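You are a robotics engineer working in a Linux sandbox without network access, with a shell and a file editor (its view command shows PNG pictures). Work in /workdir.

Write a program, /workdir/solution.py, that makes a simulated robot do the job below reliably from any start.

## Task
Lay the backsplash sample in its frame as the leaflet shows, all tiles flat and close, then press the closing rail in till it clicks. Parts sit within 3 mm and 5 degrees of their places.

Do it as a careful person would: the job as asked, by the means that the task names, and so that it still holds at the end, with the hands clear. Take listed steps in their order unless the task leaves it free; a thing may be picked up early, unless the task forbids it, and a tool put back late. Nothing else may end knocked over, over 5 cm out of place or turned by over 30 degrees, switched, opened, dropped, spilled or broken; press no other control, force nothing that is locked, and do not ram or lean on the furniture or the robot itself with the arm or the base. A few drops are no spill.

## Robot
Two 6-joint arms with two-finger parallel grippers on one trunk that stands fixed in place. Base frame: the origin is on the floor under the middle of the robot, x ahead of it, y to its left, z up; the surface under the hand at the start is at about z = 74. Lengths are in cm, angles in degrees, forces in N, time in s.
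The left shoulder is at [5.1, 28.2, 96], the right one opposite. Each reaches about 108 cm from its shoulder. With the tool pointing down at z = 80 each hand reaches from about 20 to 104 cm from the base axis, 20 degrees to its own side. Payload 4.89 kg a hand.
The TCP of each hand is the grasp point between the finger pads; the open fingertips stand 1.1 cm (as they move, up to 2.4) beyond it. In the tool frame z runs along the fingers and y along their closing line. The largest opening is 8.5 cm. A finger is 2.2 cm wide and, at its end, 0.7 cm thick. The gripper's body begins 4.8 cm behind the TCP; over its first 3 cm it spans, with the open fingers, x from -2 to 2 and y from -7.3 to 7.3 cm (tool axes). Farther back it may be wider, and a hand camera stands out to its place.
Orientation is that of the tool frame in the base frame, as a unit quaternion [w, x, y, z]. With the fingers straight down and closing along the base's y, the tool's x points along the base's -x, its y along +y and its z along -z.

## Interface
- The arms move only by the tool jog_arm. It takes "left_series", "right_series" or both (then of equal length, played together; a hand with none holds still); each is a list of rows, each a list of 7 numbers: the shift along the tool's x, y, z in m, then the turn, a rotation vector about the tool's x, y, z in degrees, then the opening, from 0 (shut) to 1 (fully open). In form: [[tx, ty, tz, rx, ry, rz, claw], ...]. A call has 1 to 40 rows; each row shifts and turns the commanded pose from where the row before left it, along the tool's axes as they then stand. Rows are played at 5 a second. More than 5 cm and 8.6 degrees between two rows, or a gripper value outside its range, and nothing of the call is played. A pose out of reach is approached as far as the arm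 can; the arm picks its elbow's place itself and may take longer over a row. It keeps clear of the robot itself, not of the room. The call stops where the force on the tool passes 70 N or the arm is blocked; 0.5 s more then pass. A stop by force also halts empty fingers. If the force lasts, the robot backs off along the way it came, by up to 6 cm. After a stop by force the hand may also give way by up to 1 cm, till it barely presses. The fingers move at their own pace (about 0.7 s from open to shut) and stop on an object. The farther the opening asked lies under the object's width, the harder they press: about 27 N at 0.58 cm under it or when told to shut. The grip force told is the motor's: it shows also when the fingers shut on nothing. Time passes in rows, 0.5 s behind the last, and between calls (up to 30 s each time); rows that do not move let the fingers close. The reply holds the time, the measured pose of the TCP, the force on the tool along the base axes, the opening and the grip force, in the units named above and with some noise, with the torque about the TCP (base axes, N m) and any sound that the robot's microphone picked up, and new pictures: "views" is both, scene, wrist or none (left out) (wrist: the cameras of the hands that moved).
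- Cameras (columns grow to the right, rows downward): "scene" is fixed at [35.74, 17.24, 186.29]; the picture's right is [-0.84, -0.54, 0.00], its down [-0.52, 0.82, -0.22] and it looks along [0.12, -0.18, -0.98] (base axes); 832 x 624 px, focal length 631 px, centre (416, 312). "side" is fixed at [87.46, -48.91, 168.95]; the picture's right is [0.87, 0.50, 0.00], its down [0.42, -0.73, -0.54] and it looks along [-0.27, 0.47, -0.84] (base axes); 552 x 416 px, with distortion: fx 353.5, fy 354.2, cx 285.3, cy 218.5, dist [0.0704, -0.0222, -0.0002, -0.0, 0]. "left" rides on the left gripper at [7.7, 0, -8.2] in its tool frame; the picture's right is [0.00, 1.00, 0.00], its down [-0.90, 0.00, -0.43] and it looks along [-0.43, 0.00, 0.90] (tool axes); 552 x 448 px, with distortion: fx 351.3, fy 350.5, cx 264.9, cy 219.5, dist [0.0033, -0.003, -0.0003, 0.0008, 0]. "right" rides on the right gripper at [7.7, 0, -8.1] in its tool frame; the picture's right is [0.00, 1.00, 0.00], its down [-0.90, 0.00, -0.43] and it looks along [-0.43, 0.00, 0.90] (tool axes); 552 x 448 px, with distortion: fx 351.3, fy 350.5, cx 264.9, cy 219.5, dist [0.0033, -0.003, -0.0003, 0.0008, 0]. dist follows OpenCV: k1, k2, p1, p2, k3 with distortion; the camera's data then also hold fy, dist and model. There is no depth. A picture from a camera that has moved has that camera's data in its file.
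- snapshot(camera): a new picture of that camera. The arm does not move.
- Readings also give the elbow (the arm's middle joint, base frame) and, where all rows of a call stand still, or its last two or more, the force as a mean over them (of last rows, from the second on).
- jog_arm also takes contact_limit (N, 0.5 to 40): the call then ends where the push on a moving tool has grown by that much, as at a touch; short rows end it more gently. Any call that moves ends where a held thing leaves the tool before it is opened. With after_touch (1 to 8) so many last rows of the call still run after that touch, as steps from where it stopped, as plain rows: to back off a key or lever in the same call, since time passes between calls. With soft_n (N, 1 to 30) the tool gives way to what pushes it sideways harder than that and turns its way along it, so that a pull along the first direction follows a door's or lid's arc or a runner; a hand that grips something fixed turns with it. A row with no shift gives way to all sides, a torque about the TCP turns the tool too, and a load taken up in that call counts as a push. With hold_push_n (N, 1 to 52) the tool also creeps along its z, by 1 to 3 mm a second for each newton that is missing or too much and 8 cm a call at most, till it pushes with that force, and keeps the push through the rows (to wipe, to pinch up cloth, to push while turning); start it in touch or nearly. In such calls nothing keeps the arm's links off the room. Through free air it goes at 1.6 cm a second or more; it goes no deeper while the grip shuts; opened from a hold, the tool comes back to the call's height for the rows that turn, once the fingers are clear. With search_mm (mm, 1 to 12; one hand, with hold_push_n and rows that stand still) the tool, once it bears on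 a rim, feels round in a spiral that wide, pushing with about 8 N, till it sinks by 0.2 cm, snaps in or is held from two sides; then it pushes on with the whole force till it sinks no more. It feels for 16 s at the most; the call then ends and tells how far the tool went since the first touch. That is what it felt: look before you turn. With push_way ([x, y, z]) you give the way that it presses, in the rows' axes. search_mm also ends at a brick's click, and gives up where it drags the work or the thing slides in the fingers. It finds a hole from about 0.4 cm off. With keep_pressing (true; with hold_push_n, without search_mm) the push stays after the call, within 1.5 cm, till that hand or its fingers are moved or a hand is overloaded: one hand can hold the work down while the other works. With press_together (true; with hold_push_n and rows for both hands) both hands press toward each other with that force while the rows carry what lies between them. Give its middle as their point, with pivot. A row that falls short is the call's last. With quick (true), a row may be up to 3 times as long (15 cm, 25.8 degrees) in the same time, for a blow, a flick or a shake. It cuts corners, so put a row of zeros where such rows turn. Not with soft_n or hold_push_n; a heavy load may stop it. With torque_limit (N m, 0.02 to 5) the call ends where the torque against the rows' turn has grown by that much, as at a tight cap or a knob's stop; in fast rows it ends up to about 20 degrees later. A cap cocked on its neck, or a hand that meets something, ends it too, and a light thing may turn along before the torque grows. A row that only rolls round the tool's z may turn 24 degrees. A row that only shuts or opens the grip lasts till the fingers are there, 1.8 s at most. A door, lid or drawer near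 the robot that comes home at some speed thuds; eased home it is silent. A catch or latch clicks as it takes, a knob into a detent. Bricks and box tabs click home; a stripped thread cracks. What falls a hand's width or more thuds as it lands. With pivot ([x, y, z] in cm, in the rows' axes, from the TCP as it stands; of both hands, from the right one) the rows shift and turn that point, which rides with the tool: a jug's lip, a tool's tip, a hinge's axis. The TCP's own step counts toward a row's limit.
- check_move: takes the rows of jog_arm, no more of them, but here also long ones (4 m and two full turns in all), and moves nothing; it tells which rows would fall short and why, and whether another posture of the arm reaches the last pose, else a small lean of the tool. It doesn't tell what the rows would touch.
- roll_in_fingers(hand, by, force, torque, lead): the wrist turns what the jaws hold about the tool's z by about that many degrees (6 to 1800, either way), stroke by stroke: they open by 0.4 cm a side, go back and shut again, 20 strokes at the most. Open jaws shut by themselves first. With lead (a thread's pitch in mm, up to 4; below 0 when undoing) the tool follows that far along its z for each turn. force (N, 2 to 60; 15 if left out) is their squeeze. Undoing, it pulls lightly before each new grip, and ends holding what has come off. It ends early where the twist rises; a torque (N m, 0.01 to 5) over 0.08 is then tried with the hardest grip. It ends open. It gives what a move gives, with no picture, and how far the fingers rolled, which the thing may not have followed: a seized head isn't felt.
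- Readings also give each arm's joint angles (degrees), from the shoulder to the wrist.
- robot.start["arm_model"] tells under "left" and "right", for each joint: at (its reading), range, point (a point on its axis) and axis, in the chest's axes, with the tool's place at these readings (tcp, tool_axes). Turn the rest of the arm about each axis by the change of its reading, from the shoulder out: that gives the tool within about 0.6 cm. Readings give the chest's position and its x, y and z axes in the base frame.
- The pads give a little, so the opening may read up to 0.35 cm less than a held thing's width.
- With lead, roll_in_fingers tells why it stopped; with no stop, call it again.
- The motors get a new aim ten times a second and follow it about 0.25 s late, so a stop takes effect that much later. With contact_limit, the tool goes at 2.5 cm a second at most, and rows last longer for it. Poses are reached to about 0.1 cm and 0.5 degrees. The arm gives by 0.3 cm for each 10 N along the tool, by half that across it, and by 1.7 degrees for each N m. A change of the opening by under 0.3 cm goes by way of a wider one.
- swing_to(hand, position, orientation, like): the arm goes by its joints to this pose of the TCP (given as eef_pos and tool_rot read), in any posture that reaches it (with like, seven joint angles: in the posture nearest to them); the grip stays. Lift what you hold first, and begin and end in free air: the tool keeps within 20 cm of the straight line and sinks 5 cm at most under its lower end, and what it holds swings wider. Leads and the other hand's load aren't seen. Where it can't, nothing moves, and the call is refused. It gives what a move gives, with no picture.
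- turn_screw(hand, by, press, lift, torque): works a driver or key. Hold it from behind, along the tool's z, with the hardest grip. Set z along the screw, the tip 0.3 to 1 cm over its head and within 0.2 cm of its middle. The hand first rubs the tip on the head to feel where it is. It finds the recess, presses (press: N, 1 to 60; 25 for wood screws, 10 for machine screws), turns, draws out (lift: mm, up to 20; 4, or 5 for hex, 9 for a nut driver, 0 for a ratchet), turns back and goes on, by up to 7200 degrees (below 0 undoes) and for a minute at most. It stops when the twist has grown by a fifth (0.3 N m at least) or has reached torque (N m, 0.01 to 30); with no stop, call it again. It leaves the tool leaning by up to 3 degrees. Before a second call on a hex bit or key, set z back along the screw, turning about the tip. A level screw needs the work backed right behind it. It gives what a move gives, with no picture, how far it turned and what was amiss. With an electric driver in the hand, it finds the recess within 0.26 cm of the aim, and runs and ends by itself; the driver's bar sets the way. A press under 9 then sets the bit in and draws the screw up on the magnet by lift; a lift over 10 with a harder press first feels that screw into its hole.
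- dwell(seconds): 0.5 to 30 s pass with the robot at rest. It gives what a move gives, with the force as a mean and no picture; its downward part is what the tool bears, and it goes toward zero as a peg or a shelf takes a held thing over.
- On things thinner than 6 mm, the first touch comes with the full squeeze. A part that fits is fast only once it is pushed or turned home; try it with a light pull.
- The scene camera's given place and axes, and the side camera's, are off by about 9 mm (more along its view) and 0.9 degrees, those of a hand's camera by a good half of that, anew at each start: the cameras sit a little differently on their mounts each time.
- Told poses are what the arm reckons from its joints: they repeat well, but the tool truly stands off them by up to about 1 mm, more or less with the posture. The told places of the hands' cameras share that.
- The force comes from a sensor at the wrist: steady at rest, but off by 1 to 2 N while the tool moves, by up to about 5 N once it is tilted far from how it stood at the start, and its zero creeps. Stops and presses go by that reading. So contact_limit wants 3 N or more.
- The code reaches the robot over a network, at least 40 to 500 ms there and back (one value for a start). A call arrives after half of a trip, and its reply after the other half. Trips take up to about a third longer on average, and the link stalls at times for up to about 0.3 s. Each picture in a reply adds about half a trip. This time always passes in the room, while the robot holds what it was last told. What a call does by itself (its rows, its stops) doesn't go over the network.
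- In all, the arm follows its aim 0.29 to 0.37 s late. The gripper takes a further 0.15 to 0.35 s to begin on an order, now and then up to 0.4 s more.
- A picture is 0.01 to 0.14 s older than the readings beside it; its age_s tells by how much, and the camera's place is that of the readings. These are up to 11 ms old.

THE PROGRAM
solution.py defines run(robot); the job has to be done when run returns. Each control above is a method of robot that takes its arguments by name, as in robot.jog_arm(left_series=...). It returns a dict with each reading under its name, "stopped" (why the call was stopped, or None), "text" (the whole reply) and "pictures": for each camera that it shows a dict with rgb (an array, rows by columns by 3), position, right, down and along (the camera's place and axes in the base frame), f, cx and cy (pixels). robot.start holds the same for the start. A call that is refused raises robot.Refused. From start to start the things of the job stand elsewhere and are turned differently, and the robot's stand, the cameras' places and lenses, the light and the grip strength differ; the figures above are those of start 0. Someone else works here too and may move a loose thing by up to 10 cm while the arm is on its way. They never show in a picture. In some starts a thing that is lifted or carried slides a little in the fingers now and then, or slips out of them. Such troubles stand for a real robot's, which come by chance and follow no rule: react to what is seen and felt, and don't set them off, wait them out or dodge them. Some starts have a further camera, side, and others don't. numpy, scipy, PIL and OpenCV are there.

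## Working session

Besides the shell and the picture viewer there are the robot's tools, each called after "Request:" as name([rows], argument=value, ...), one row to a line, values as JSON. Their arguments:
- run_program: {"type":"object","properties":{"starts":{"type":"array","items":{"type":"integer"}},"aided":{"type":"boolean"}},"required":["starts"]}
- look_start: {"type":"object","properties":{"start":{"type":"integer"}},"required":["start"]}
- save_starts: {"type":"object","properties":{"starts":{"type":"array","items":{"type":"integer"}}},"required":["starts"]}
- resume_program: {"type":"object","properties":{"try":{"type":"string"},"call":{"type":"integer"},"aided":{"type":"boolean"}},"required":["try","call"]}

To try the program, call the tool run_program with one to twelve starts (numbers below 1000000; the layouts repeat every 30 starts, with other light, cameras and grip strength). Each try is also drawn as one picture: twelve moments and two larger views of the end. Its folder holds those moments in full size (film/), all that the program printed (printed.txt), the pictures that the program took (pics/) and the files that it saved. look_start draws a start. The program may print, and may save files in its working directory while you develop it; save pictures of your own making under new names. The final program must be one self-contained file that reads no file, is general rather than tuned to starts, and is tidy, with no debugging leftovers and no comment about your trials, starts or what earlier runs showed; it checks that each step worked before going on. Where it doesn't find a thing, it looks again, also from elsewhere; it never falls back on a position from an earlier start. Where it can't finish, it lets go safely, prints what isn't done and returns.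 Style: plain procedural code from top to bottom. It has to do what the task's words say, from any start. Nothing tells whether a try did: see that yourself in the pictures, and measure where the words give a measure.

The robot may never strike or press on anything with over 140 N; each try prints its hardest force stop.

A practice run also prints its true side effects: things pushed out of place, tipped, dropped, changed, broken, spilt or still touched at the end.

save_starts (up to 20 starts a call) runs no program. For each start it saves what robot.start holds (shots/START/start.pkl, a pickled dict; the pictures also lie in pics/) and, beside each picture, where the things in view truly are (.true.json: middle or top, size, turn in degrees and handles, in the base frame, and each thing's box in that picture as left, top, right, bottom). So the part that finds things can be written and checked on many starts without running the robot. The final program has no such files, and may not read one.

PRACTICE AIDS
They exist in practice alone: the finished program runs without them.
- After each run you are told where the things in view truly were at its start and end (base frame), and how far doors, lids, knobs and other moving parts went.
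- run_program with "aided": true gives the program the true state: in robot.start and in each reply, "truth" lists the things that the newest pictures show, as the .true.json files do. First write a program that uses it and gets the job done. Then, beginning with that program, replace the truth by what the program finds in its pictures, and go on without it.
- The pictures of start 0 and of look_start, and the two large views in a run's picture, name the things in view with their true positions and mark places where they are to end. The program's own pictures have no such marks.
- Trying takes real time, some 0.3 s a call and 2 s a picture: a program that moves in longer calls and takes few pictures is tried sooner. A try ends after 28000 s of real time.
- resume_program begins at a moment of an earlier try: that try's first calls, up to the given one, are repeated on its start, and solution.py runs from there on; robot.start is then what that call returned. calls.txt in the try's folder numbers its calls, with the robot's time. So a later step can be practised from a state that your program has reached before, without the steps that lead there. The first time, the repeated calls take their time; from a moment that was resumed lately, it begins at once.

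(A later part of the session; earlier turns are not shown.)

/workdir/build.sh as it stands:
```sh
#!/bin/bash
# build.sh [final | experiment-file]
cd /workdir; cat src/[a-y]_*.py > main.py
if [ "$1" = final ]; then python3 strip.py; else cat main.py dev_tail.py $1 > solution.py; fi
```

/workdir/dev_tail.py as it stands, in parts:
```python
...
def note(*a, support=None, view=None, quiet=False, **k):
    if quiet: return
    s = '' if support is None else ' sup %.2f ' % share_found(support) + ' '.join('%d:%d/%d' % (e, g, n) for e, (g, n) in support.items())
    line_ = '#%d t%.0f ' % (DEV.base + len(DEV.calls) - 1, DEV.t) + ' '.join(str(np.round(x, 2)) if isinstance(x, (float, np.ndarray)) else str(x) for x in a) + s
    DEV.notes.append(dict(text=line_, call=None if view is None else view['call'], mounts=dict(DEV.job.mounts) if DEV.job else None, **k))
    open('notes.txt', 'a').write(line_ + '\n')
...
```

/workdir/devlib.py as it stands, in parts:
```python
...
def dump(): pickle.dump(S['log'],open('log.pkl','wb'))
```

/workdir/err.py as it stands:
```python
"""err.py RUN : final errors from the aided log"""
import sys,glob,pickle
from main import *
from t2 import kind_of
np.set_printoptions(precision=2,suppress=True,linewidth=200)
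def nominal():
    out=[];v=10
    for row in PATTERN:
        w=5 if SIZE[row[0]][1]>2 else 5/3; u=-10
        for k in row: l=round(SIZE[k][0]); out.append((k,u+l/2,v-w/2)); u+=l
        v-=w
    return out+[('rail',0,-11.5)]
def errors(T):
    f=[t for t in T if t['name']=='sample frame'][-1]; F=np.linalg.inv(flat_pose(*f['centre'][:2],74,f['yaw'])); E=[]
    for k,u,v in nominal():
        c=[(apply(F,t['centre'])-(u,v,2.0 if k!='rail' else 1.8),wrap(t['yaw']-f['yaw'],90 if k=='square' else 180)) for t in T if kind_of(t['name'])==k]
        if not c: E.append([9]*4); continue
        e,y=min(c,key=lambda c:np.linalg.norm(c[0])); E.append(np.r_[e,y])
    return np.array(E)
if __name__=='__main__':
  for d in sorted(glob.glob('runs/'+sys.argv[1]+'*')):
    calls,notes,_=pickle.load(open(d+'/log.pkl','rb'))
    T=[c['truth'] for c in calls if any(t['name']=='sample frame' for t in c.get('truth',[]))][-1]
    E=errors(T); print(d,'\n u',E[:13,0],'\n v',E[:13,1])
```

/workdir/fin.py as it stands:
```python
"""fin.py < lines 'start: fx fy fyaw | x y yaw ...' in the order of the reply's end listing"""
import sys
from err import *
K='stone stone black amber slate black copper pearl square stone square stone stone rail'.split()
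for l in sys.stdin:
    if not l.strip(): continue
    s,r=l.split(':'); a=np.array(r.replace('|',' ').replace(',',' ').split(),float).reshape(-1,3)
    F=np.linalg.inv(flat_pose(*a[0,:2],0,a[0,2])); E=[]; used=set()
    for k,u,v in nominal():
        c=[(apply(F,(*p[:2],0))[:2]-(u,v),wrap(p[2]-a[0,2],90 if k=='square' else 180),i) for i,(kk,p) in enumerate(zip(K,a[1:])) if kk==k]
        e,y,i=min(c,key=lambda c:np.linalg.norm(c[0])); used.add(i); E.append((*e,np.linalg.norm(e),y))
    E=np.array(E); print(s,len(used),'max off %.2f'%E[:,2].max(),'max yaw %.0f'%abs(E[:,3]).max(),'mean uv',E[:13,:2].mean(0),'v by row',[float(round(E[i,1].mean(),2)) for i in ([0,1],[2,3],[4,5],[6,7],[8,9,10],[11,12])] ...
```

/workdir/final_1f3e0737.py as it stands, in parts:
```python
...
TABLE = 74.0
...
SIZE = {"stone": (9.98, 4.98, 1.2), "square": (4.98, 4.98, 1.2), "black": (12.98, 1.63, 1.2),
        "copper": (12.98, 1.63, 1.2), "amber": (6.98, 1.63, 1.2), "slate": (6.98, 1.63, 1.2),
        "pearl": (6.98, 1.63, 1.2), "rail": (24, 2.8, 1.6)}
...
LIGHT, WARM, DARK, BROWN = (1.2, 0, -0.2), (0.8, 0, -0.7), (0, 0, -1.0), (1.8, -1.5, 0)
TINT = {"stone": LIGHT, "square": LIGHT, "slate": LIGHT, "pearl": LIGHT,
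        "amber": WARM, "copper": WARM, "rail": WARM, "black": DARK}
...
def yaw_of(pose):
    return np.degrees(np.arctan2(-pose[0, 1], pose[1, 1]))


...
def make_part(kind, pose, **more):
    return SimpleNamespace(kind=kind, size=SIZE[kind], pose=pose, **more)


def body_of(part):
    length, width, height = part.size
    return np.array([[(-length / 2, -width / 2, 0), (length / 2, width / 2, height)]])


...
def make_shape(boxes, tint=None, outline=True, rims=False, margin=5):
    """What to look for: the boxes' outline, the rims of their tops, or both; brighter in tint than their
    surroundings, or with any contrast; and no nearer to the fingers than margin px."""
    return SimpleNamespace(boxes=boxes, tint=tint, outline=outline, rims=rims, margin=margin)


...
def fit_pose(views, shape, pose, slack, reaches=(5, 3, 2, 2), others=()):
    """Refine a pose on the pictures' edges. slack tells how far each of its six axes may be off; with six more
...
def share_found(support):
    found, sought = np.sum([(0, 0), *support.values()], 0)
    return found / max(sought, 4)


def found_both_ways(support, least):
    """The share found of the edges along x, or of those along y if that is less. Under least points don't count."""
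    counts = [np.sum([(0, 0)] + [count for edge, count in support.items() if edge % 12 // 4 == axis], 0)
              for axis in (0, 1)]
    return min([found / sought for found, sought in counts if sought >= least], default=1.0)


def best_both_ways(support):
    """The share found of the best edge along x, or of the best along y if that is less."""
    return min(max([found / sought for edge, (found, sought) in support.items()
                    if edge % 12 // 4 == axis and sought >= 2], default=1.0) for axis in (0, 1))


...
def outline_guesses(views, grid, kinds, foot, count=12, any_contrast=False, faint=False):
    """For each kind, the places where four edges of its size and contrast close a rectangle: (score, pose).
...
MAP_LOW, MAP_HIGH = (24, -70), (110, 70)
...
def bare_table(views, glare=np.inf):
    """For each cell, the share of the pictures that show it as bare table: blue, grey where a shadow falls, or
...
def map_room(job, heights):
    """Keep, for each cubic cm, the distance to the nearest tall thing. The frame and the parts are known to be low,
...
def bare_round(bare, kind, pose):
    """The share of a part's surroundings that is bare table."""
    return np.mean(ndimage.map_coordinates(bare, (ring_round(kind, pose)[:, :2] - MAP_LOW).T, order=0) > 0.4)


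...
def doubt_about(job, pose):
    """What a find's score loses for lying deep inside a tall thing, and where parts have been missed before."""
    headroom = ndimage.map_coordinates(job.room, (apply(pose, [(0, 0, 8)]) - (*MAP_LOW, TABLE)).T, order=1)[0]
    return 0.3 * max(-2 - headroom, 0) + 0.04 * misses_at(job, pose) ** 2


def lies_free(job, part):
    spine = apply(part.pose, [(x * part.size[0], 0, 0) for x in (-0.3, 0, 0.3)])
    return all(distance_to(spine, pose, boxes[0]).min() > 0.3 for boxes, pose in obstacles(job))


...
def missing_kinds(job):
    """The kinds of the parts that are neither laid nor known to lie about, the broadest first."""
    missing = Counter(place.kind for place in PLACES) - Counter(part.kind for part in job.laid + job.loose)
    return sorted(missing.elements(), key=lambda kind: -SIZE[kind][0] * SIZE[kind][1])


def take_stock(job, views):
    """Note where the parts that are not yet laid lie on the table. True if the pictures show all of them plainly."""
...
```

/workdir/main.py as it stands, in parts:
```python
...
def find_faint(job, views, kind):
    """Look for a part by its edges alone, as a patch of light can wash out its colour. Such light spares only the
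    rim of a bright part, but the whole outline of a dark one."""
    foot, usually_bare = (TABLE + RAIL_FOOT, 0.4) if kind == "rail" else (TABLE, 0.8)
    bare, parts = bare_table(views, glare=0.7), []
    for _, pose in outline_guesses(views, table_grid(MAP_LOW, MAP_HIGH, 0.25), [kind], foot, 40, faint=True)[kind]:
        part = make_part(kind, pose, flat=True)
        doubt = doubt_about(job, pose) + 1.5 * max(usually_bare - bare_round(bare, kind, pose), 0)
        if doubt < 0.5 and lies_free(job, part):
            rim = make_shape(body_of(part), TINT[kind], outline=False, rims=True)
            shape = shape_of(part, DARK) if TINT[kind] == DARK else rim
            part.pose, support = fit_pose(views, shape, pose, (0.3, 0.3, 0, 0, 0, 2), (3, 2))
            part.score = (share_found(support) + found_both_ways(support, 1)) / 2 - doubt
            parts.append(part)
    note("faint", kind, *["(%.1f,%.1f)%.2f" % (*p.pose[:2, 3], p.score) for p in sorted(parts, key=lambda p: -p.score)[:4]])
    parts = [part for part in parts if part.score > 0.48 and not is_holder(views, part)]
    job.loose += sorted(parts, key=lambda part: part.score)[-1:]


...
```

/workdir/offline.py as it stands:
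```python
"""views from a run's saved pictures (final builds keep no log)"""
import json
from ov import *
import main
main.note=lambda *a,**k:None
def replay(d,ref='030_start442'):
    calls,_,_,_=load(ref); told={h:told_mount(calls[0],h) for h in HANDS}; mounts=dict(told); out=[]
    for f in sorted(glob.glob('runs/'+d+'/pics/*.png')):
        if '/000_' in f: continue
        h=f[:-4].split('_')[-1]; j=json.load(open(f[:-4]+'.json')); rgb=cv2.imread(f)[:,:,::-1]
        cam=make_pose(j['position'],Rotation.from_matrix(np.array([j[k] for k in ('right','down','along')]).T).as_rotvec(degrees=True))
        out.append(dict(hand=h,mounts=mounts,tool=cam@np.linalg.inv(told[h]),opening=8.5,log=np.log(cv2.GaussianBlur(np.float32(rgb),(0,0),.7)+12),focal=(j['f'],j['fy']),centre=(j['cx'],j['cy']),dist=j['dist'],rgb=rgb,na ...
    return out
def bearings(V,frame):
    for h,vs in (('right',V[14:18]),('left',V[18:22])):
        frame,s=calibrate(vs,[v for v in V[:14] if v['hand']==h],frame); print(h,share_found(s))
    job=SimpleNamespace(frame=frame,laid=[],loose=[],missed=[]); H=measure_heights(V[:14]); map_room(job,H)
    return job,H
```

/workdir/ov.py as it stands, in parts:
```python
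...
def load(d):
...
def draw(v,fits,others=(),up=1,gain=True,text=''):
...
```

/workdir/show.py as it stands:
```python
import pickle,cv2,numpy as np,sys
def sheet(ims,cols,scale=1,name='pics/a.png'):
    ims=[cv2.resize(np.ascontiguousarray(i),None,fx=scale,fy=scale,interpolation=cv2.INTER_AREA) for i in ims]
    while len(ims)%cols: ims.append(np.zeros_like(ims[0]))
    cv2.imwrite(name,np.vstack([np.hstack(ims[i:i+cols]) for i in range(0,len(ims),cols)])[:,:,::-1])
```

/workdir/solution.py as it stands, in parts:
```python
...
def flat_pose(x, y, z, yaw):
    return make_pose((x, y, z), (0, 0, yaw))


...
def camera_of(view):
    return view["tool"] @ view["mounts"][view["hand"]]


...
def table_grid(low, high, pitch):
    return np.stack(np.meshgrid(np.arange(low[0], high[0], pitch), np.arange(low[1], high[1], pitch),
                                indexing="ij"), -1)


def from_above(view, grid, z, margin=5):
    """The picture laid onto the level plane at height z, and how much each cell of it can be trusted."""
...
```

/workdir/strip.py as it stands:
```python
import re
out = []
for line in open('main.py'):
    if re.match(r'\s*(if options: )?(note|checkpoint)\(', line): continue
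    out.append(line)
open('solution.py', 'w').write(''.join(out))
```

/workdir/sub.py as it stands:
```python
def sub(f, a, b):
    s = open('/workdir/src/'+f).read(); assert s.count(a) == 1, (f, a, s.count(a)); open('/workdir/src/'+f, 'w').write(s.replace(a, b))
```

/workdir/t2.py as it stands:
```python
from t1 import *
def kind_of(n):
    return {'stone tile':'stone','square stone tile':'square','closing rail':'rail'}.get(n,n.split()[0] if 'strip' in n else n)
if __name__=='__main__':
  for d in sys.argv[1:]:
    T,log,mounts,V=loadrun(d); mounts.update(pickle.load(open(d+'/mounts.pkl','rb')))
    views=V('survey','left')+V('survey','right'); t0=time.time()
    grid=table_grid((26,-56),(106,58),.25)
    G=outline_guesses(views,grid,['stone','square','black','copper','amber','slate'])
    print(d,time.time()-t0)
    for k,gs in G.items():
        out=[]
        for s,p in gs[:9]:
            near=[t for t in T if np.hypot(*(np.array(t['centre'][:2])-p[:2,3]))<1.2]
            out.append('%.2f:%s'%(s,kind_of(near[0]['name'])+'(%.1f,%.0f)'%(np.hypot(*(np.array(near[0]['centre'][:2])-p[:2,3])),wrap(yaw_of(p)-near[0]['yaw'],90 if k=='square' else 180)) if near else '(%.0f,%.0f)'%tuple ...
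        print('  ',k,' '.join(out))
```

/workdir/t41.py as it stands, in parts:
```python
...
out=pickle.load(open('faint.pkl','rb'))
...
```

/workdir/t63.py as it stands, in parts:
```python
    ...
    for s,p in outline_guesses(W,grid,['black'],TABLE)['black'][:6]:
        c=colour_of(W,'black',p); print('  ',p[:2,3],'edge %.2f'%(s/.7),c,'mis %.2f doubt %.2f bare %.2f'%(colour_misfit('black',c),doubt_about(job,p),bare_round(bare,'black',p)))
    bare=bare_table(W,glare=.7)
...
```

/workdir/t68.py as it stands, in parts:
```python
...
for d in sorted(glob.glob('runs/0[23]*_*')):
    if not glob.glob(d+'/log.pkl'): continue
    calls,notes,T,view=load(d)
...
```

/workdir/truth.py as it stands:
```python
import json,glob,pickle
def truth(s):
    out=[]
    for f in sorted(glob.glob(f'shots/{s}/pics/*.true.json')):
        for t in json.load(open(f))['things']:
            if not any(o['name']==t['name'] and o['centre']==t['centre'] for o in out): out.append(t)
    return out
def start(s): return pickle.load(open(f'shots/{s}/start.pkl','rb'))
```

```bash
cd /workdir && md5sum solution.py && python3 fin.py <<'EOF'
523: 69.7 -3.9 -87|62.1 0.8 93,62.5 -9.2 -87,72.4 -7.3 -87,74.2 -10.3 93,72.0 2.7 -87,73.8 -0.2 93,70.5 -0.4 -87,70.9 -10.4 93,67.0 3.5 93,77.4 -8.5 93,67.6 -11.5 -177,67.3 -3.9 92,77.0 1.5 -87,58.2 -4.4 -87
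527: 76.8 2.4 -90|84.4 -2.6 90,84.4 7.5 90,81.1 5.9 90,81.1 -4.1 90,79.4 8.9 90,79.4 -1.1 -90,77.7 5.9 -90,77.8 -4.1 90,74.4 9.9 0,74.4 2.5 90,74.4 -5.1 90,69.5 -2.6 90,69.4 7.4 -90,65.3 2.3 90
528: 64.8 0.7 -93|72.1 -4.6 87,62.4 0.9 -93,69.2 4.0 87,68.7 -6.0 87,67.7 7.1 87,67.2 -3.0 -93,65.9 4.1 87,65.4 -5.9 88,62.7 8.3 177,57.1 -3.9 88,62.0 -6.6 -93,57.6 6.1 87,72.5 5.4 87,53.3 1.2 -93
529: 63.6 -4.2 -90|56.3 0.9 90,61.2 -4.1 89,66.2 -7.8 89,67.8 -10.8 89,66.2 2.3 -90,67.9 -0.7 -90,64.6 -0.7 -90,64.5 -10.7 -91,61.3 3.4 180,71.1 -9.2 -91,61.1 -11.7 -91,56.1 -9.1 90,71.2 0.8 90,52.1 -4.1 -90
533: 61.3 -3.9 -90|68.9 -8.9 -90,58.9 -3.9 91,65.5 -0.4 -90,65.6 -10.5 90,63.9 2.6 90,63.9 -7.5 90,62.2 -0.4 90,62.3 -10.5 -90,58.9 3.6 90,53.9 1.1 90,59.0 -11.5 89,53.9 -8.9 90,68.8 1.1 -90,49.8 -4.0 -90
534: 43.8 0.4 -22|41.9 9.3 -22,36.3 -4.7 -22,48.0 1.5 158,51.4 1.9 158,38.7 5.2 -22,42.1 5.6 158,40.9 2.6 -22,50.2 -1.1 158,35.9 1.0 68,51.2 5.6 158,49.8 -4.6 -22,45.7 -8.3 -22,42.8 -1.8 158,39.5 -10.3 158
538: 68.0 3.8 91|75.5 -1.1 91,75.3 8.9 -89,65.3 7.2 91,63.6 10.2 -89,65.6 -2.8 91,63.8 0.1 91,67.2 0.3 91,66.9 10.3 -89,70.2 11.3 1,60.3 8.5 -89,70.6 -3.7 1,70.4 3.8 91,60.5 -1.4 -89,79.5 4.0 -89
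541: 66.8 -4.2 8|67.1 -6.7 8,72.7 -10.9 -172,69.9 -1.1 -172,72.7 0.9 -172,60.0 -2.5 -172,62.7 -0.5 -172,63.2 -3.7 8,73.1 -2.3 -172,74.5 -5.5 -82,60.7 2.6 8,59.7 -7.7 -82,62.8 -12.3 8,70.6 4.0 -172,68.4 -15.6 8
544: 76.6 5.0 -94|83.8 -0.5 86,74.3 5.2 -95,79.0 1.2 -94,80.4 -1.9 -94,79.7 11.3 -94,81.1 8.2 -94,77.9 8.4 86,77.1 -1.6 86,74.9 12.7 -94,84.5 9.4 86,73.6 -2.2 176,69.6 10.6 86,68.9 0.6 85,65.2 5.9 86
EOF
cat > t77.py <<'EOF'
from offline import *
V=replay('037_start522'); job,H=bearings(V,flat_pose(67.2,-4.4,74,-87))
pickle.dump((job,H,V[0]['mounts']),open('/tmp/j522.pkl','wb'))
print(len(V),[(i,v['name'][:5],camera_of(v)[:3,3].round().astype(int).tolist()) for i,v in enumerate(V) if i>=22 and camera_of(v)[2,3]>108][:16])
g=table_grid((24,8),(50,34),.1); ims=[]
for i,v in enumerate(V):
    c,w=from_above(v,g,75.2)
    if w[100:150,100:150].min()>0:
        im=np.uint8(np.clip((np.exp(c)-12)*(w>0)[...,None],0,255))[::-1,::-1].copy(); cv2.putText(im,'%d %s'%(i,v['name']),(4,16),0,.5,(255,0,0),2); ims.append(im)
print(len(ims)); sheet(ims[:18],6,1)
EOF
python3 t77.py
```

```text
1f3e0737ea81c09aec49124ed3b6bb0d  solution.py
523 14 max off 0.19 max yaw 1 mean uv [-0.    0.07] v by row [0.01, 0.06, 0.08, 0.09, 0.1, 0.09]
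527 14 max off 0.20 max yaw 0 mean uv [-0.02  0.12] v by row [0.1, 0.13, 0.1, 0.12, 0.1, 0.15]
528 14 max off 0.13 max yaw 1 mean uv [-0.02  0.06] v by row [0.01, 0.07, 0.08, 0.1, 0.06, 0.04]
529 14 max off 0.22 max yaw 1 mean uv [-0.02  0.09] v by row [0.05, 0.08, 0.1, 0.12, 0.1, 0.1]
533 14 max off 0.22 max yaw 1 mean uv [0.03 0.1 ] v by row [0.05, 0.08, 0.1, 0.12, 0.13, 0.1]
534 14 max off 0.17 max yaw 0 mean uv [-0.04  0.08] v by row [0.07, 0.04, 0.07, 0.15, 0.1, 0.05]
538 14 max off 0.20 max yaw 0 mean uv [-0.05  0.1 ] v by row [0.1, 0.11, 0.08, 0.09, 0.1, 0.1]
541 14 max off 0.17 max yaw 0 mean uv [-0.04  0.09] v by row [0.09, 0.07, 0.13, 0.17, 0.05, 0.04]
544 14 max off 0.27 max yaw 1 mean uv [-0.    0.13] v by row [0.07, 0.1, 0.16, 0.18, 0.16, 0.13]
right 0.916080637599625
left 0.8628219484882419
112 [(22, '067_l', [40, 20, 122]), (23, '069_l', [66, 20, 121]), (24, '071_l', [60, 40, 122]), (25, '075_r', [40, -20, 122]), (26, '078_r', [66, -20, 121]), (27, '080_r', [59, -40, 122]), (28, '084_l', [36, 36, 116]), (29, '086_l', [44, 6, 116]), (30, '088_l', [57, 26, 117]), (31, '091_l', [72, 8, 119]), (32, '093_l', [74, 34, 119]), (33, '097_r', [36, -36, 116]), (34, '099_r', [44, -6, 116]), (35, '101_r', [57, -26, 117]), (36, '103_r', [72, -8, 119]), (37, '106_r', [74, -34, 118])]
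16
```

View /workdir/pics/a.png

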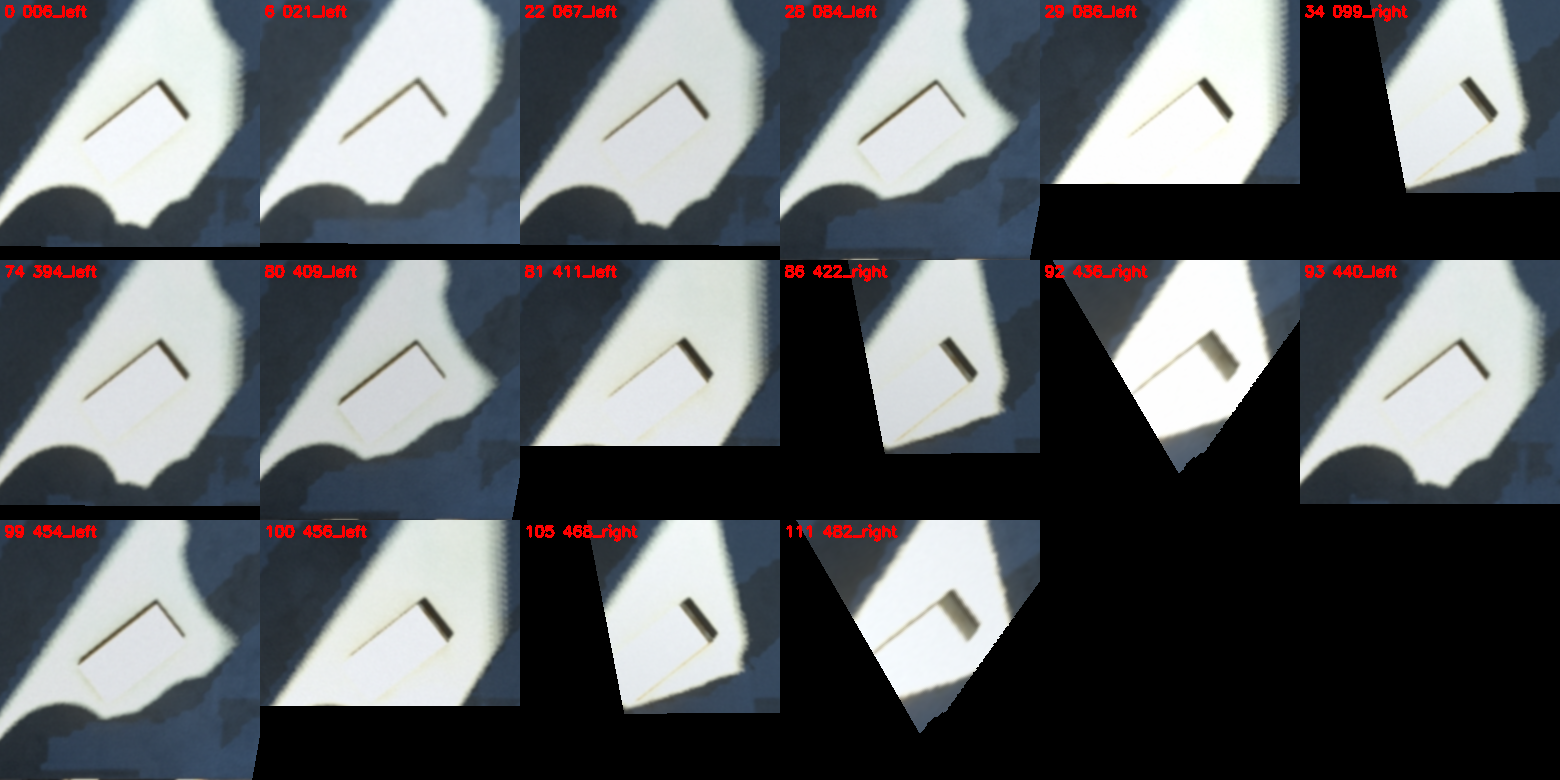

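```bash
cd /workdir && cat > t78.py <<'EOF'
from offline import *
V=replay('037_start522'); job,H,m=pickle.load(open('/tmp/j522.pkl','rb'))
for v in V: v['mounts']=m
grid=table_grid(MAP_LOW,MAP_HIGH,.25); p0=flat_pose(36.6,20.5,74,128)
take_stock(job,V[22:38]); print(missing_kinds(job)); map_room(job,H)
for name,W in (('start',V[22:38]),('end',V[74:90])):
    bare=bare_table(W,glare=.7); out=[]
    if name=='end': job.loose=[p for p in job.loose if p.kind=='rail']
    G=outline_guesses(W,grid,['stone'],TABLE,400,faint=True)['stone']; print(name,len(G),'40th %.2f'%G[39][0])
    for i,(s,p) in enumerate(G[:40]+[g for g in G[40:] if np.linalg.norm((g[1]-p0)[:2,3])<2]+[(0,p0)]):
        part=make_part('stone',p,flat=True); b=bare_round(bare,'stone',p)
        doubt=doubt_about(job,p)+1.5*max(.8-b,0); near=np.linalg.norm((p-p0)[:2,3])<2
        if near or (doubt<.5 and lies_free(job,part)):
            q,sup=fit_pose(W,make_shape(body_of(part),LIGHT,outline=False,rims=True),p,(.3,.3,0,0,0,2),(3,2))
            out.append((near,i,'%.2f'%s,p[:2,3],'yaw %.0f'%yaw_of(p),'doubt %.2f bare %.2f'%(doubt,b),np.array([share_found(sup),found_both_ways(sup,1),best_both_ways(sup)]),{int(k):(int(a),int(b)) for k,(a,b) in sup.items()}))
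    for o in sorted(out,key=lambda o:-o[6][0]-o[0])[:7]: print('  ',*o)
EOF
python3 t78.py; cat t36.py; cat t57.py
```

```text
['stone']
start 129 40th 0.27
   True 40 0.26 [36.25 20.5 ] yaw 129 doubt 0.00 bare 1.00 [0.41 0.34 0.71] {1: (32, 45), 3: (0, 48), 6: (21, 21), 7: (0, 15)}
   True 42 0.00 [36.6 20.5] yaw 128 doubt 0.00 bare 1.00 [0.41 0.34 0.71] {1: (32, 45), 3: (0, 48), 6: (21, 21), 7: (0, 15)}
   True 41 0.21 [37.5  18.75] yaw 30 doubt 0.00 bare 1.00 [0.12 0.1  0.17] {1: (12, 50), 3: (0, 46), 6: (4, 23), 7: (0, 18)}
   False 4 0.45 [ 85.5  -20.75] yaw 90 doubt 0.31 bare 0.59 [0.49 0.3  0.48] {1: (15, 54), 3: (53, 68), 6: (10, 21), 7: (4, 26)}
   False 22 0.29 [ 52.  -54.5] yaw 90 doubt 0.25 bare 0.64 [0.47 0.36 0.42] {1: (0, 27), 3: (30, 30), 6: (2, 9), 7: (8, 19)}
   False 24 0.29 [ 76.   -59.25] yaw -0 doubt 0.00 bare 0.86 [0.44 0.22 0.42] {1: (0, 21), 3: (29, 34), 6: (5, 12), 7: (0, 11)}
   False 12 0.31 [ 64.5  -54.75] yaw 90 doubt 0.38 bare 0.55 [0.41 0.4  0.5 ] {1: (17, 28), 3: (4, 24), 6: (0, 4), 7: (9, 18)}
end 102 40th 0.26
   True 39 0.26 [36.25 20.5 ] yaw 129 doubt 0.00 bare 1.00 [0.41 0.34 0.71] {1: (32, 45), 3: (0, 48), 6: (21, 21), 7: (0, 15)}
   True 41 0.00 [36.6 20.5] yaw 128 doubt 0.00 bare 1.00 [0.41 0.34 0.71] {1: (32, 45), 3: (0, 48), 6: (21, 21), 7: (0, 15)}
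   True 40 0.21 [37.5  18.75] yaw 30 doubt 0.00 bare 1.00 [0.11 0.07 0.13] {1: (12, 50), 3: (0, 46), 6: (3, 23), 7: (0, 18)}
   False 36 0.26 [ 73.5  -61.75] yaw 87 doubt 0.04 bare 0.77 [0.48 0.4  0.68] {1: (3, 21), 3: (13, 19), 6: (1, 3), 7: (11, 15)}
   False 21 0.29 [ 52.  -54.5] yaw 93 doubt 0.18 bare 0.68 [0.44 0.25 0.37] {1: (0, 27), 3: (30, 30), 6: (0, 9), 7: (7, 19)}
   False 1 0.46 [ 85.5  -20.75] yaw 90 doubt 0.31 bare 0.59 [0.4  0.31 0.48] {1: (14, 54), 3: (39, 68), 6: (10, 21), 7: (5, 27)}
   False 15 0.31 [ 64.5 -55. ] yaw 90 doubt 0.45 bare 0.50 [0.39 0.36 0.59] {1: (17, 26), 3: (1, 24), 6: (0, 4), 7: (10, 17)}
"""take_stock + find_faint on logged surveys; with argv[2]: also drop each kind in turn / look for an absent part"""
from ov import *
from t2 import kind_of
import main,time
main.note=lambda *a,**k:a[0]=='faint' and print('   ',*a)
for d in sorted(glob.glob('runs/'+sys.argv[1]+'*')):
    calls,notes,T,view=load(d); pts,room=pickle.load(open(d+'/points.pkl','rb'))
    n=[n for n in notes if 'rated' in n][-1]; V=[view(i,n['mounts']) for i in n['views']]
    job=SimpleNamespace(room=room,frame=n['frame'],laid=[],loose=[],missed=[]); t0=time.time()
    take_stock(job,V); print(d,missing_kinds(job))
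    for k in missing_kinds(job): find_faint(job,V,k)
    print('   ',len(job.loose),'worst',max(min(np.linalg.norm((p.pose[:3,3]-t['centre'])[:2]) for t in T if kind_of(t['name'])==p.kind) for p in job.loose).round(2),'%.0fs'%(time.time()-t0))
    if len(sys.argv)>2:
        L=list(job.loose)
        for k in sys.argv[2].split(','): job.loose=list(L); find_faint(job,V,k)
"""faint candidates of logged surveys: (run, kind, x, y, rim, bare, doubt, true?, on another part?)"""
from ov import *
from t2 import kind_of
from truth import truth
import main
cv2.setNumThreads(1)
main.note=lambda *a,**k:None
D=sorted(glob.glob('runs/024*')+glob.glob('runs/026*')+glob.glob('runs/027_start213')+glob.glob('runs/03[01]*'))[int(sys.argv[1])::2]; R=[]
for d in D:
    calls,notes,T,view=load(d); H=[n['heights'] for n in notes if 'heights' in n]
    if not H: continue
    H=H[0]
    T=truth(int(d.split('start')[1])%30)
    N=[n for n in notes if 'rated' in n and int(n['text'].split()[0][1:])<90]; n=N[-1]
    V=[view(i,n['mounts']) for i in n['views']]
    job=SimpleNamespace(frame=n['frame'],laid=[],loose=[],missed=[]); map_room(job,H)
    bare=bare_table(V,.7); G=outline_guesses(V,table_grid(MAP_LOW,MAP_HIGH,.25),['stone','square','amber','black','pearl','copper'],TABLE,25,faint=True)
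    for kind in G:
        for s,pose in G[kind]:
            part=make_part(kind,pose)
            dist={id(t):np.hypot(*(pose[:2,3]-t['centre'][:2])) for t in T if kind_of(t['name']) in SIZE}
            true=any(dist.get(id(t),9)<1 and SIZE[kind_of(t['name'])]==SIZE[kind] and TINT[kind_of(t['name'])]==TINT[kind] for t in T)
            job.loose=[make_part(kind_of(t['name']),flat_pose(*t['centre'][:2],TABLE,t['yaw'])) for t in T if id(t) in dist]
            b=bare_round(bare,kind,pose)
            if not true and (not lies_free(job,part) or b<.25): continue
            q,sup=fit_pose(V,make_shape(shape_of(part).boxes,TINT[kind],outline=False,rims=True),pose,(0.3,0.3,0,0,0,2),(3,2))
            R.append((d[5:],kind,*pose[:2,3],(share_found(sup)+found_both_ways(sup,1))/2,b,doubt_about(job,pose),true))
    pickle.dump(R,open('faint%s.pkl'%sys.argv[1],'wb'))
```

```bash
cd /workdir; nproc; free -g | head -2; ls -d runs/023* runs/024* runs/026* runs/027_start213 | tr '\n' ' '; cat > t79.py <<'EOF'
"""faint candidates with glare features"""
from offline import *
from t2 import kind_of
from truth import truth
cv2.setNumThreads(1)
D=sorted(glob.glob('runs/024*')+glob.glob('runs/026*')+glob.glob('runs/027_start213')+glob.glob('runs/03[1]*'))+['runs/037_start522','runs/036_start512','runs/037_start533','runs/037_start529','runs/037_start527']
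D=D[int(sys.argv[1])::int(sys.argv[2])]; R=[]
for d in D:
    T=truth(int(d.split('start')[1])%30); fr=[t for t in T if t['name']=='sample frame'][0]
    if glob.glob(d+'/log.pkl'):
        calls,notes,_,view=load(d); H=[n['heights'] for n in notes if 'heights' in n]
        if not H: continue
        H=H[0]; N=[n for n in notes if 'rated' in n and int(n['text'].split()[0][1:])<90]; n=N[-1]
        V=[view(i,n['mounts']) for i in n['views']]; job=SimpleNamespace(frame=n['frame'],laid=[],loose=[],missed=[]); map_room(job,H)
    else:
        V=replay(d[5:]); job,H=bearings(V,flat_pose(*fr['centre'][:2],74,fr['yaw'])); V=V[22:38] if camera_of(V[28])[2,3]>112 and camera_of(V[37])[2,3]>112 else V[:14]
    plain=bare_table(V); bare=bare_table(V,.7); GL=[bare_table(V,g)-plain for g in (.7,1.0,1.2)]
    G=outline_guesses(V,table_grid(MAP_LOW,MAP_HIGH,.25),['stone','square','pearl'],TABLE,150,faint=True)
    for kind in G:
        for rank,(s,pose) in enumerate(G[kind]):
            part=make_part(kind,pose)
            dist={id(t):np.hypot(*(pose[:2,3]-t['centre'][:2])) for t in T if kind_of(t['name']) in SIZE}
            true=any(dist.get(id(t),9)<1 and SIZE[kind_of(t['name'])]==SIZE[kind] and TINT[kind_of(t['name'])]==TINT[kind] for t in T)
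            job.loose=[make_part(kind_of(t['name']),flat_pose(*t['centre'][:2],TABLE,t['yaw'])) for t in T if id(t) in dist]
            b=bare_round(bare,kind,pose); doubt=doubt_about(job,pose)+1.5*max(.8-b,0)
            if not true and (not lies_free(job,part) or doubt>=.5): continue
            q,sup=fit_pose(V,make_shape(body_of(part),TINT[kind],outline=False,rims=True),pose,(0.3,0.3,0,0,0,2),(3,2))
            R.append(dict(run=d[5:],kind=kind,at=pose[:2,3],rank=rank,s=s,share=share_found(sup),both=found_both_ways(sup,1),best=best_both_ways(sup),doubt=doubt,glare=np.array([bare_round(g,kind,pose) for g in GL]),true=true))
    pickle.dump(R,open('/tmp/glare%s.pkl'%sys.argv[1],'wb'))
EOF
(for i in 0 1 2; do OMP_NUM_THREADS=1 timeout 560 python3 t79.py $i 3 > /tmp/t79_$i.log 2>&1 & done; wait); tail -n2 /tmp/t79_*.log
cat > t80.py <<'EOF'
import pickle,glob,numpy as np
np.set_printoptions(precision=2,suppress=True,linewidth=200)
R=sum([pickle.load(open(f,'rb')) for f in glob.glob('/tmp/glare?.pkl')],[]); print(len({r['run'] for r in R}),'runs',len(R),'candidates')
S=lambda r:(r['share']+r['both'])/2-r['doubt']
def show(r): print('  ',r['run'],r['kind'],r['at'],'rank',r['rank'],'s %.2f score %.2f best %.2f doubt %.2f'%(r['s'],S(r),r['best'],r['doubt']),r['glare'])
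print('true, low'); [show(r) for r in sorted((r for r in R if r['true']),key=S)[:12]]
print('false, in glare'); [show(r) for r in sorted((r for r in R if not r['true'] and r['glare'][1]>.1),key=lambda r:-S(r)-.25*r['glare'][1])[:10]]
print('false, rank>=40'); [show(r) for r in sorted((r for r in R if not r['true'] and r['rank']>=40),key=lambda r:-S(r))[:5]]
print('false, rank<40'); [show(r) for r in sorted((r for r in R if not r['true'] and r['rank']<40),key=lambda r:-S(r))[:5]]
EOF
python3 t80.py
```

```text
2
               total        used        free      shared  buff/cache   available
Mem:               3           0           3           0           0           3
runs/023_start210 runs/023_start213 runs/023_start231 runs/023_start232 runs/023_start24 runs/023_start44 runs/024_start210 runs/024_start213 runs/024_start231 runs/024_start232 runs/024_start24 runs/024_start44 runs/026_start231 runs/027_start213 ==> /tmp/t79_0.log <==
right 0.8855989232839838
left 0.8578485181119648

==> /tmp/t79_1.log <==
right 0.9264787175234936
left 0.8350730688935282

==> /tmp/t79_2.log <==
right 0.9198868991517436
left 0.8874316939890711
22 runs 2185 candidates
true, low
   037_start522 stone [36.25 20.5 ] rank 44 s 0.26 score 0.38 best 0.71 doubt 0.00 [1.   0.95 0.95]
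   031_start449 pearl [ 72. -34.] rank 0 s 0.89 score 0.51 best 1.00 doubt 0.00 [0. 0. 0.]
   037_start533 stone [36. 20.] rank 3 s 0.48 score 0.52 best 0.79 doubt 0.00 [0.55 0.5  0.41]
   024_start210 stone [43.25 23.75] rank 5 s 0.37 score 0.52 best 0.62 doubt 0.00 [0.64 0.55 0.45]
   024_start24 stone [39.5  26.75] rank 15 s 0.31 score 0.54 best 0.92 doubt 0.00 [0.5 0.  0. ]
   037_start533 stone [58.   19.25] rank 4 s 0.44 score 0.59 best 0.79 doubt 0.00 [0.45 0.45 0.23]
   024_start213 pearl [ 49.25 -27.75] rank 1 s 0.81 score 0.61 best 0.94 doubt 0.00 [0. 0. 0.]
   031_start449 stone [78.5 48.5] rank 0 s 0.97 score 0.61 best 1.00 doubt 0.00 [0. 0. 0.]
   036_start512 stone [72.5 26.5] rank 3 s 0.51 score 0.63 best 0.92 doubt 0.00 [0.55 0.41 0.32]
   037_start527 stone [82.   44.25] rank 0 s 0.98 score 0.63 best 1.00 doubt 0.00 [0. 0. 0.]
   027_start213 pearl [ 49.5 -28. ] rank 1 s 0.86 score 0.63 best 0.83 doubt 0.00 [0. 0. 0.]
   037_start527 stone [91. 32.] rank 3 s 0.96 score 0.63 best 1.00 doubt 0.00 [0. 0. 0.]
false, in glare
   026_start231 pearl [ 32.75 -41.25] rank 132 s 0.25 score 0.50 best 1.00 doubt 0.00 [0.41 0.41 0.  ]
   026_start231 square [ 31.  -33.5] rank 23 s 0.29 score 0.36 best 0.62 doubt 0.00 [0.86 0.86 0.  ]
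   026_start231 pearl [ 32.75 -32.5 ] rank 86 s 0.27 score 0.41 best 0.82 doubt 0.00 [0.59 0.59 0.  ]
   026_start231 pearl [ 29.75 -35.  ] rank 39 s 0.31 score 0.29 best 0.58 doubt 0.00 [0.86 0.86 0.  ]
   026_start231 stone [ 31. -31.] rank 32 s 0.29 score 0.34 best 0.50 doubt 0.00 [0.59 0.45 0.  ]
   024_start44 square [35.   16.25] rank 43 s 0.23 score 0.28 best 0.52 doubt 0.00 [0.77 0.68 0.59]
   031_start456 stone [ 87.25 -52.  ] rank 28 s 0.29 score 0.40 best 0.70 doubt 0.00 [0.27 0.14 0.  ]
   026_start231 pearl [ 27.  -32.5] rank 70 s 0.29 score 0.22 best 0.42 doubt 0.00 [0.95 0.82 0.  ]
   036_start512 stone [42.  28.5] rank 31 s 0.28 score 0.30 best 0.50 doubt 0.00 [0.45 0.45 0.09]
   036_start512 square [67.5  33.25] rank 80 s 0.21 score 0.21 best 0.35 doubt 0.00 [0.86 0.77 0.77]
false, rank>=40
   031_start455 pearl [ 36.25 -61.25] rank 74 s 0.28 score 0.75 best 1.00 doubt 0.00 [0.41 0.   0.  ]
   031_start449 pearl [ 36.25 -61.25] rank 64 s 0.29 score 0.70 best 1.00 doubt 0.04 [0.18 0.   0.  ]
   026_start231 pearl [ 93.5  -22.75] rank 44 s 0.30 score 0.67 best 0.96 doubt 0.25 [0. 0. 0.]
   031_start452 pearl [ 88.75 -12.5 ] rank 67 s 0.29 score 0.59 best 0.89 doubt 0.25 [0. 0. 0.]
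   031_start453 pearl [ 72.25 -61.  ] rank 57 s 0.28 score 0.55 best 1.00 doubt 0.00 [0.27 0.   0.  ]
false, rank<40
   031_start455 pearl [ 88.75 -12.5 ] rank 18 s 0.34 score 0.58 best 0.83 doubt 0.25 [0. 0. 0.]
   037_start527 square [ 39.5  -65.25] rank 12 s 0.41 score 0.57 best 0.89 doubt 0.00 [0. 0. 0.]
   026_start231 pearl [ 82.   -61.25] rank 37 s 0.31 score 0.56 best 1.00 doubt 0.00 [0.36 0.   0.  ]
   024_start213 pearl [ 52.5 -62.5] rank 19 s 0.32 score 0.56 best 0.82 doubt 0.00 [0.18 0.   0.  ]
   031_start449 pearl [ 86.75 -11.  ] rank 19 s 0.33 score 0.55 best 0.80 doubt 0.25 [0. 0. 0.]
```

```bash
cd /workdir && rm -rf src_v5 && cp -r src src_v5 && cat > /tmp/e3.py <<'EOF'
from sub import sub
sub('d_finding.py', '''    """Look for a part by its edges alone, as a patch of light can wash out its colour. Such light spares only the
    rim of a bright part, but the whole outline of a dark one."""
''', '''    """Look for a part by its edges alone, as a patch of light can wash out its colour. Such light spares the whole
    outline of a dark part, but of a bright one only the rim along its shaded sides, so less is asked there."""
''')
sub('d_finding.py', '''    for _, pose in outline_guesses(views, table_grid(MAP_LOW, MAP_HIGH, 0.25), [kind], foot, 40, faint=True)[kind]:
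        part = make_part(kind, pose, flat=True)
''', '''    sunlit = bare - bare_table(views)
    guesses = outline_guesses(views, table_grid(MAP_LOW, MAP_HIGH, 0.25), [kind], foot, 200, faint=True)[kind]
    for rank, (_, pose) in enumerate(guesses):
        part, glare = make_part(kind, pose, flat=True), bare_round(sunlit, kind, pose)
''')
sub('d_finding.py', '''        if doubt < 0.5 and lies_free(job, part):
''', '''        if (rank < 40 or glare > 0.5) and doubt < 0.5 and lies_free(job, part):
''')
sub('d_finding.py', '''found_both_ways(support, 1)) / 2 - doubt
''', '''found_both_ways(support, 1)) / 2 + 0.35 * max(glare - 0.3, 0) - doubt
''')
EOF
PYTHONPATH=. python3 /tmp/e3.py && cat src/[a-y]_*.py > main.py && grep -n "def refit_part" -A16 src/e_picking.py | grep note; cat > t81.py <<'EOF'
from offline import *
main.note=lambda *a,**k:a[0]=='faint' and print('   ',*a)
V=replay('037_start522'); job,H,m=pickle.load(open('/tmp/j522.pkl','rb'))
for v in V: v['mounts']=m
take_stock(job,V[22:38]); map_room(job,H); find_faint(job,V[22:38],'stone'); print(missing_kinds(job),job.loose[-1].pose[:2,3],yaw_of(job.loose[-1].pose))
EOF
python3 t81.py; for d in runs/024_* runs/026_* runs/027_start213 runs/032_start451; do echo -n "$d: "; python3 - $d <<'EOF'
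import sys; sys.path.insert(0,'.')
from ov import *
calls,notes,T=pickle.load(open(sys.argv[1]+'/log.pkl','rb'))
print([('%.2f/%.2f'%(share_found(n['support']),best_both_ways(n['support'])),n['text'].split()[3:4]) for n in notes if 'refit' in n['text'] and 'support' in n and share_found(n['support'])<.62])
EOF
done
```

```text
108-    note("refit", part.kind, step_between(part.pose, pose)[[0, 1, 2, 5]], best_both_ways(support), true_step(part.kind, pose), support=support, view=views[-1], fits=[(shape, pose)])
    faint stone (36.5,20.6)0.62 (36.1,17.0)0.41 (75.9,-58.7)0.33 (37.7,18.6)0.32
[] [36.54 20.55] 128.2726564835698
runs/024_start210: []
runs/024_start213: []
runs/024_start231: []
runs/024_start232: []
runs/024_start24: []
runs/024_start44: []
runs/026_start231: []
runs/027_start213: []
runs/032_start451: []
```

```bash
cd /workdir && ./build.sh && wc -l solution.py
```

```text
1551 solution.py
```

Request:
run_program(starts=[522])

```text
start 522: the program ran to its end; ended at 896 s after 395 calls; force stops 0; side effects: none; picture: runs/038_start522/film.png
truly, at the start (base frame, cm): sample frame middle [67.2, -4.4, 75.3], turned -87.0 degrees; stone tile middle [85.3, 37.0, 74.6], turned -166.0 degrees; stone tile middle [36.6, 20.5, 74.6], turned 128.0 degrees; black strip middle [58.8, -26.2, 74.6], turned -53.0 degrees; amber strip middle [56.1, -38.9, 74.6], turned -154.0 degrees; slate strip middle [44.7, -37.0, 74.6], turned -49.0 degrees; black strip middle [67.9, -31.4, 74.6], turned -105.0 degrees; copper strip middle [43.0, -18.3, 74.6], turned 83.0 degrees; pearl strip middle [48.6, -23.3, 74.6], turned 66.0 degrees; square stone tile middle [55.2, 26.9, 74.6], turned 53.0 degrees; stone tile middle [40.1, -4.2, 74.6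], turned 130.0 degrees; square stone tile middle [83.4, -32.7, 74.6], turned -6.0 degrees; stone tile middle [59.9, 15.4, 74.6], turned 108.0 degrees; stone tile middle [70.2, 25.4, 74.6], turned -83.0 degrees; closing rail middle [76.6, -35.3, 75.9], turned -90.0 degrees; rail holder middle [76.6, -35.3, 74.8], turned -90.0 degrees
truly, at the end (base frame, cm): sample frame middle [67.2, -4.4, 75.3], turned -87.0 degrees; stone tile middle [60.1, -9.7, 76.0], turned -87.0 degrees; stone tile middle [59.7, 0.3, 76.0], turned 93.0 degrees; black strip middle [71.3, -0.6, 76.0], turned -87.0 degrees; amber strip middle [71.8, -10.7, 76.0], turned -87.0 degrees; slate strip middle [69.5, 2.3, 76.0], turned -87.0 degrees; black strip middle [70.0, -7.8, 76.0], turned -87.0 degrees; copper strip middle [68.0, -0.8, 76.0], turned -87.0 degrees; pearl strip middle [68.5, -10.8, 76.0], turned 92.0 degrees; square stone tile middle [64.5, 3.0, 76.0], turned 3.0 degrees; stone tile middle [64.9, -4.4, 76.0], turned 93.0 degrees; square stone tile middle [65.2, -11.9, 76.0], turned 3.0 degrees; stone tile middle [74.6, 1.0, 76.0], turned 93.0 degrees; stone tile middle [75.0, -9.0, 76.0], turned 93.0 degrees; closing rail middle [55.7, -4.9, 75.8], turned -87.0 degrees; drilled stile middle [58.6, -52.5, 85.4], turned -90.0 degrees
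All tiles are laid and the rail has clicked in.
```

```bash
cd /workdir; grep -n "faint\|refit stone" runs/038_start522/notes.txt | cut -c1-220; python3 - <<'EOF'
import sys; sys.path.insert(0,'.')
from ov import *
calls,notes,T,view=load('038_start522')
N=[n for n in notes if 'refit stone' in n['text']]
print([('%.2f/%.2f'%(share_found(n['support']),best_both_ways(n['support']))) for n in N])
n=min(N,key=lambda n:np.linalg.norm(n['fits'][0][1][:2,3]-(36.6,20.5))); print({int(k):(int(a),int(b)) for k,(a,b) in n['support'].items()})
sheet([draw(view(n['call'],n['mounts']),n['fits'],gain=False)],1,1)
EOF
```

```text
9:#84 t209 faint stone (36.5,20.4)0.51 (36.1,16.8)0.42 (37.7,18.5)0.32 (75.7,-58.9)0.24
12:#87 t247 refit stone [-0.22 -0.06  0.    0.24] 1.0  sup 0.98 1:24/24 3:24/24 4:13/13 6:12/14 7:11/11
23:#109 t290 refit stone [-0.07 -0.05  0.    1.02] 1.0  sup 0.94 1:24/24 3:24/24 4:12/13 6:14/14 7:7/11
111:#284 t657 refit stone [0.03 0.11 0.   1.05] 1.0  sup 0.93 1:23/23 3:24/24 4:13/13 6:8/14 7:11/11
133:#330 t755 refit stone [-0.11  0.1   0.   -0.03] 1.0  sup 0.69 1:24/24 3:24/24 4:0/13 6:0/14 7:11/11
144:#352 t800 refit stone [ 0.04 -0.03  0.    1.92] 1.0  sup 0.93 1:23/23 3:23/23 4:13/13 6:8/14 7:11/11Traceback (most recent call last):
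  File "<stdin>", line 5, in <module>
KeyError: 'support'
```

View /workdir/pics/a.png

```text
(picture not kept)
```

```bash
cd /workdir && python3 - <<'EOF'
from sub import sub
sub('d_finding.py','0.35 * max(glare - 0.3, 0)','0.45 * max(glare - 0.3, 0)')
EOF
./build.sh final && diff final_1f3e0737.py solution.py; awk 'length>120' solution.py | wc -l; grep -c "note(\|checkpoint\|true_step\|open(\|pickle" solution.py; python3 -c "import solution; print('ok')" && python3 t81.py; md5sum solution.py; cp solution.py final_$(md5sum solution.py | cut -c1-8).py
```

```text
924,925c924,925
<     """Look for a part by its edges alone, as a patch of light can wash out its colour. Such light spares only the
<     rim of a bright part, but the whole outline of a dark one."""
---
>     """Look for a part by its edges alone, as a patch of light can wash out its colour. Such light spares the whole
>     outline of a dark part, but of a bright one only the rim along its shaded sides, so less is asked there."""
928,929c928,931
<     for _, pose in outline_guesses(views, table_grid(MAP_LOW, MAP_HIGH, 0.25), [kind], foot, 40, faint=True)[kind]:
<         part = make_part(kind, pose, flat=True)
---
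>     sunlit = bare - bare_table(views)
>     guesses = outline_guesses(views, table_grid(MAP_LOW, MAP_HIGH, 0.25), [kind], foot, 200, faint=True)[kind]
>     for rank, (_, pose) in enumerate(guesses):
>         part, glare = make_part(kind, pose, flat=True), bare_round(sunlit, kind, pose)
931c933
<         if doubt < 0.5 and lies_free(job, part):
---
>         if (rank < 40 or glare > 0.5) and doubt < 0.5 and lies_free(job, part):
935c937
<             part.score = (share_found(support) + found_both_ways(support, 1)) / 2 - doubt
---
>             part.score = (share_found(support) + found_both_ways(support, 1)) / 2 + 0.45 * max(glare - 0.3, 0) - doubt
0
0
ok
    faint stone (36.5,20.6)0.69 (36.1,17.0)0.46 (37.7,18.6)0.38 (75.9,-58.7)0.33
[] [36.54 20.55] 128.2726564835698
defdb6fc1ebbd40c395280fc89b1e379  solution.py
```

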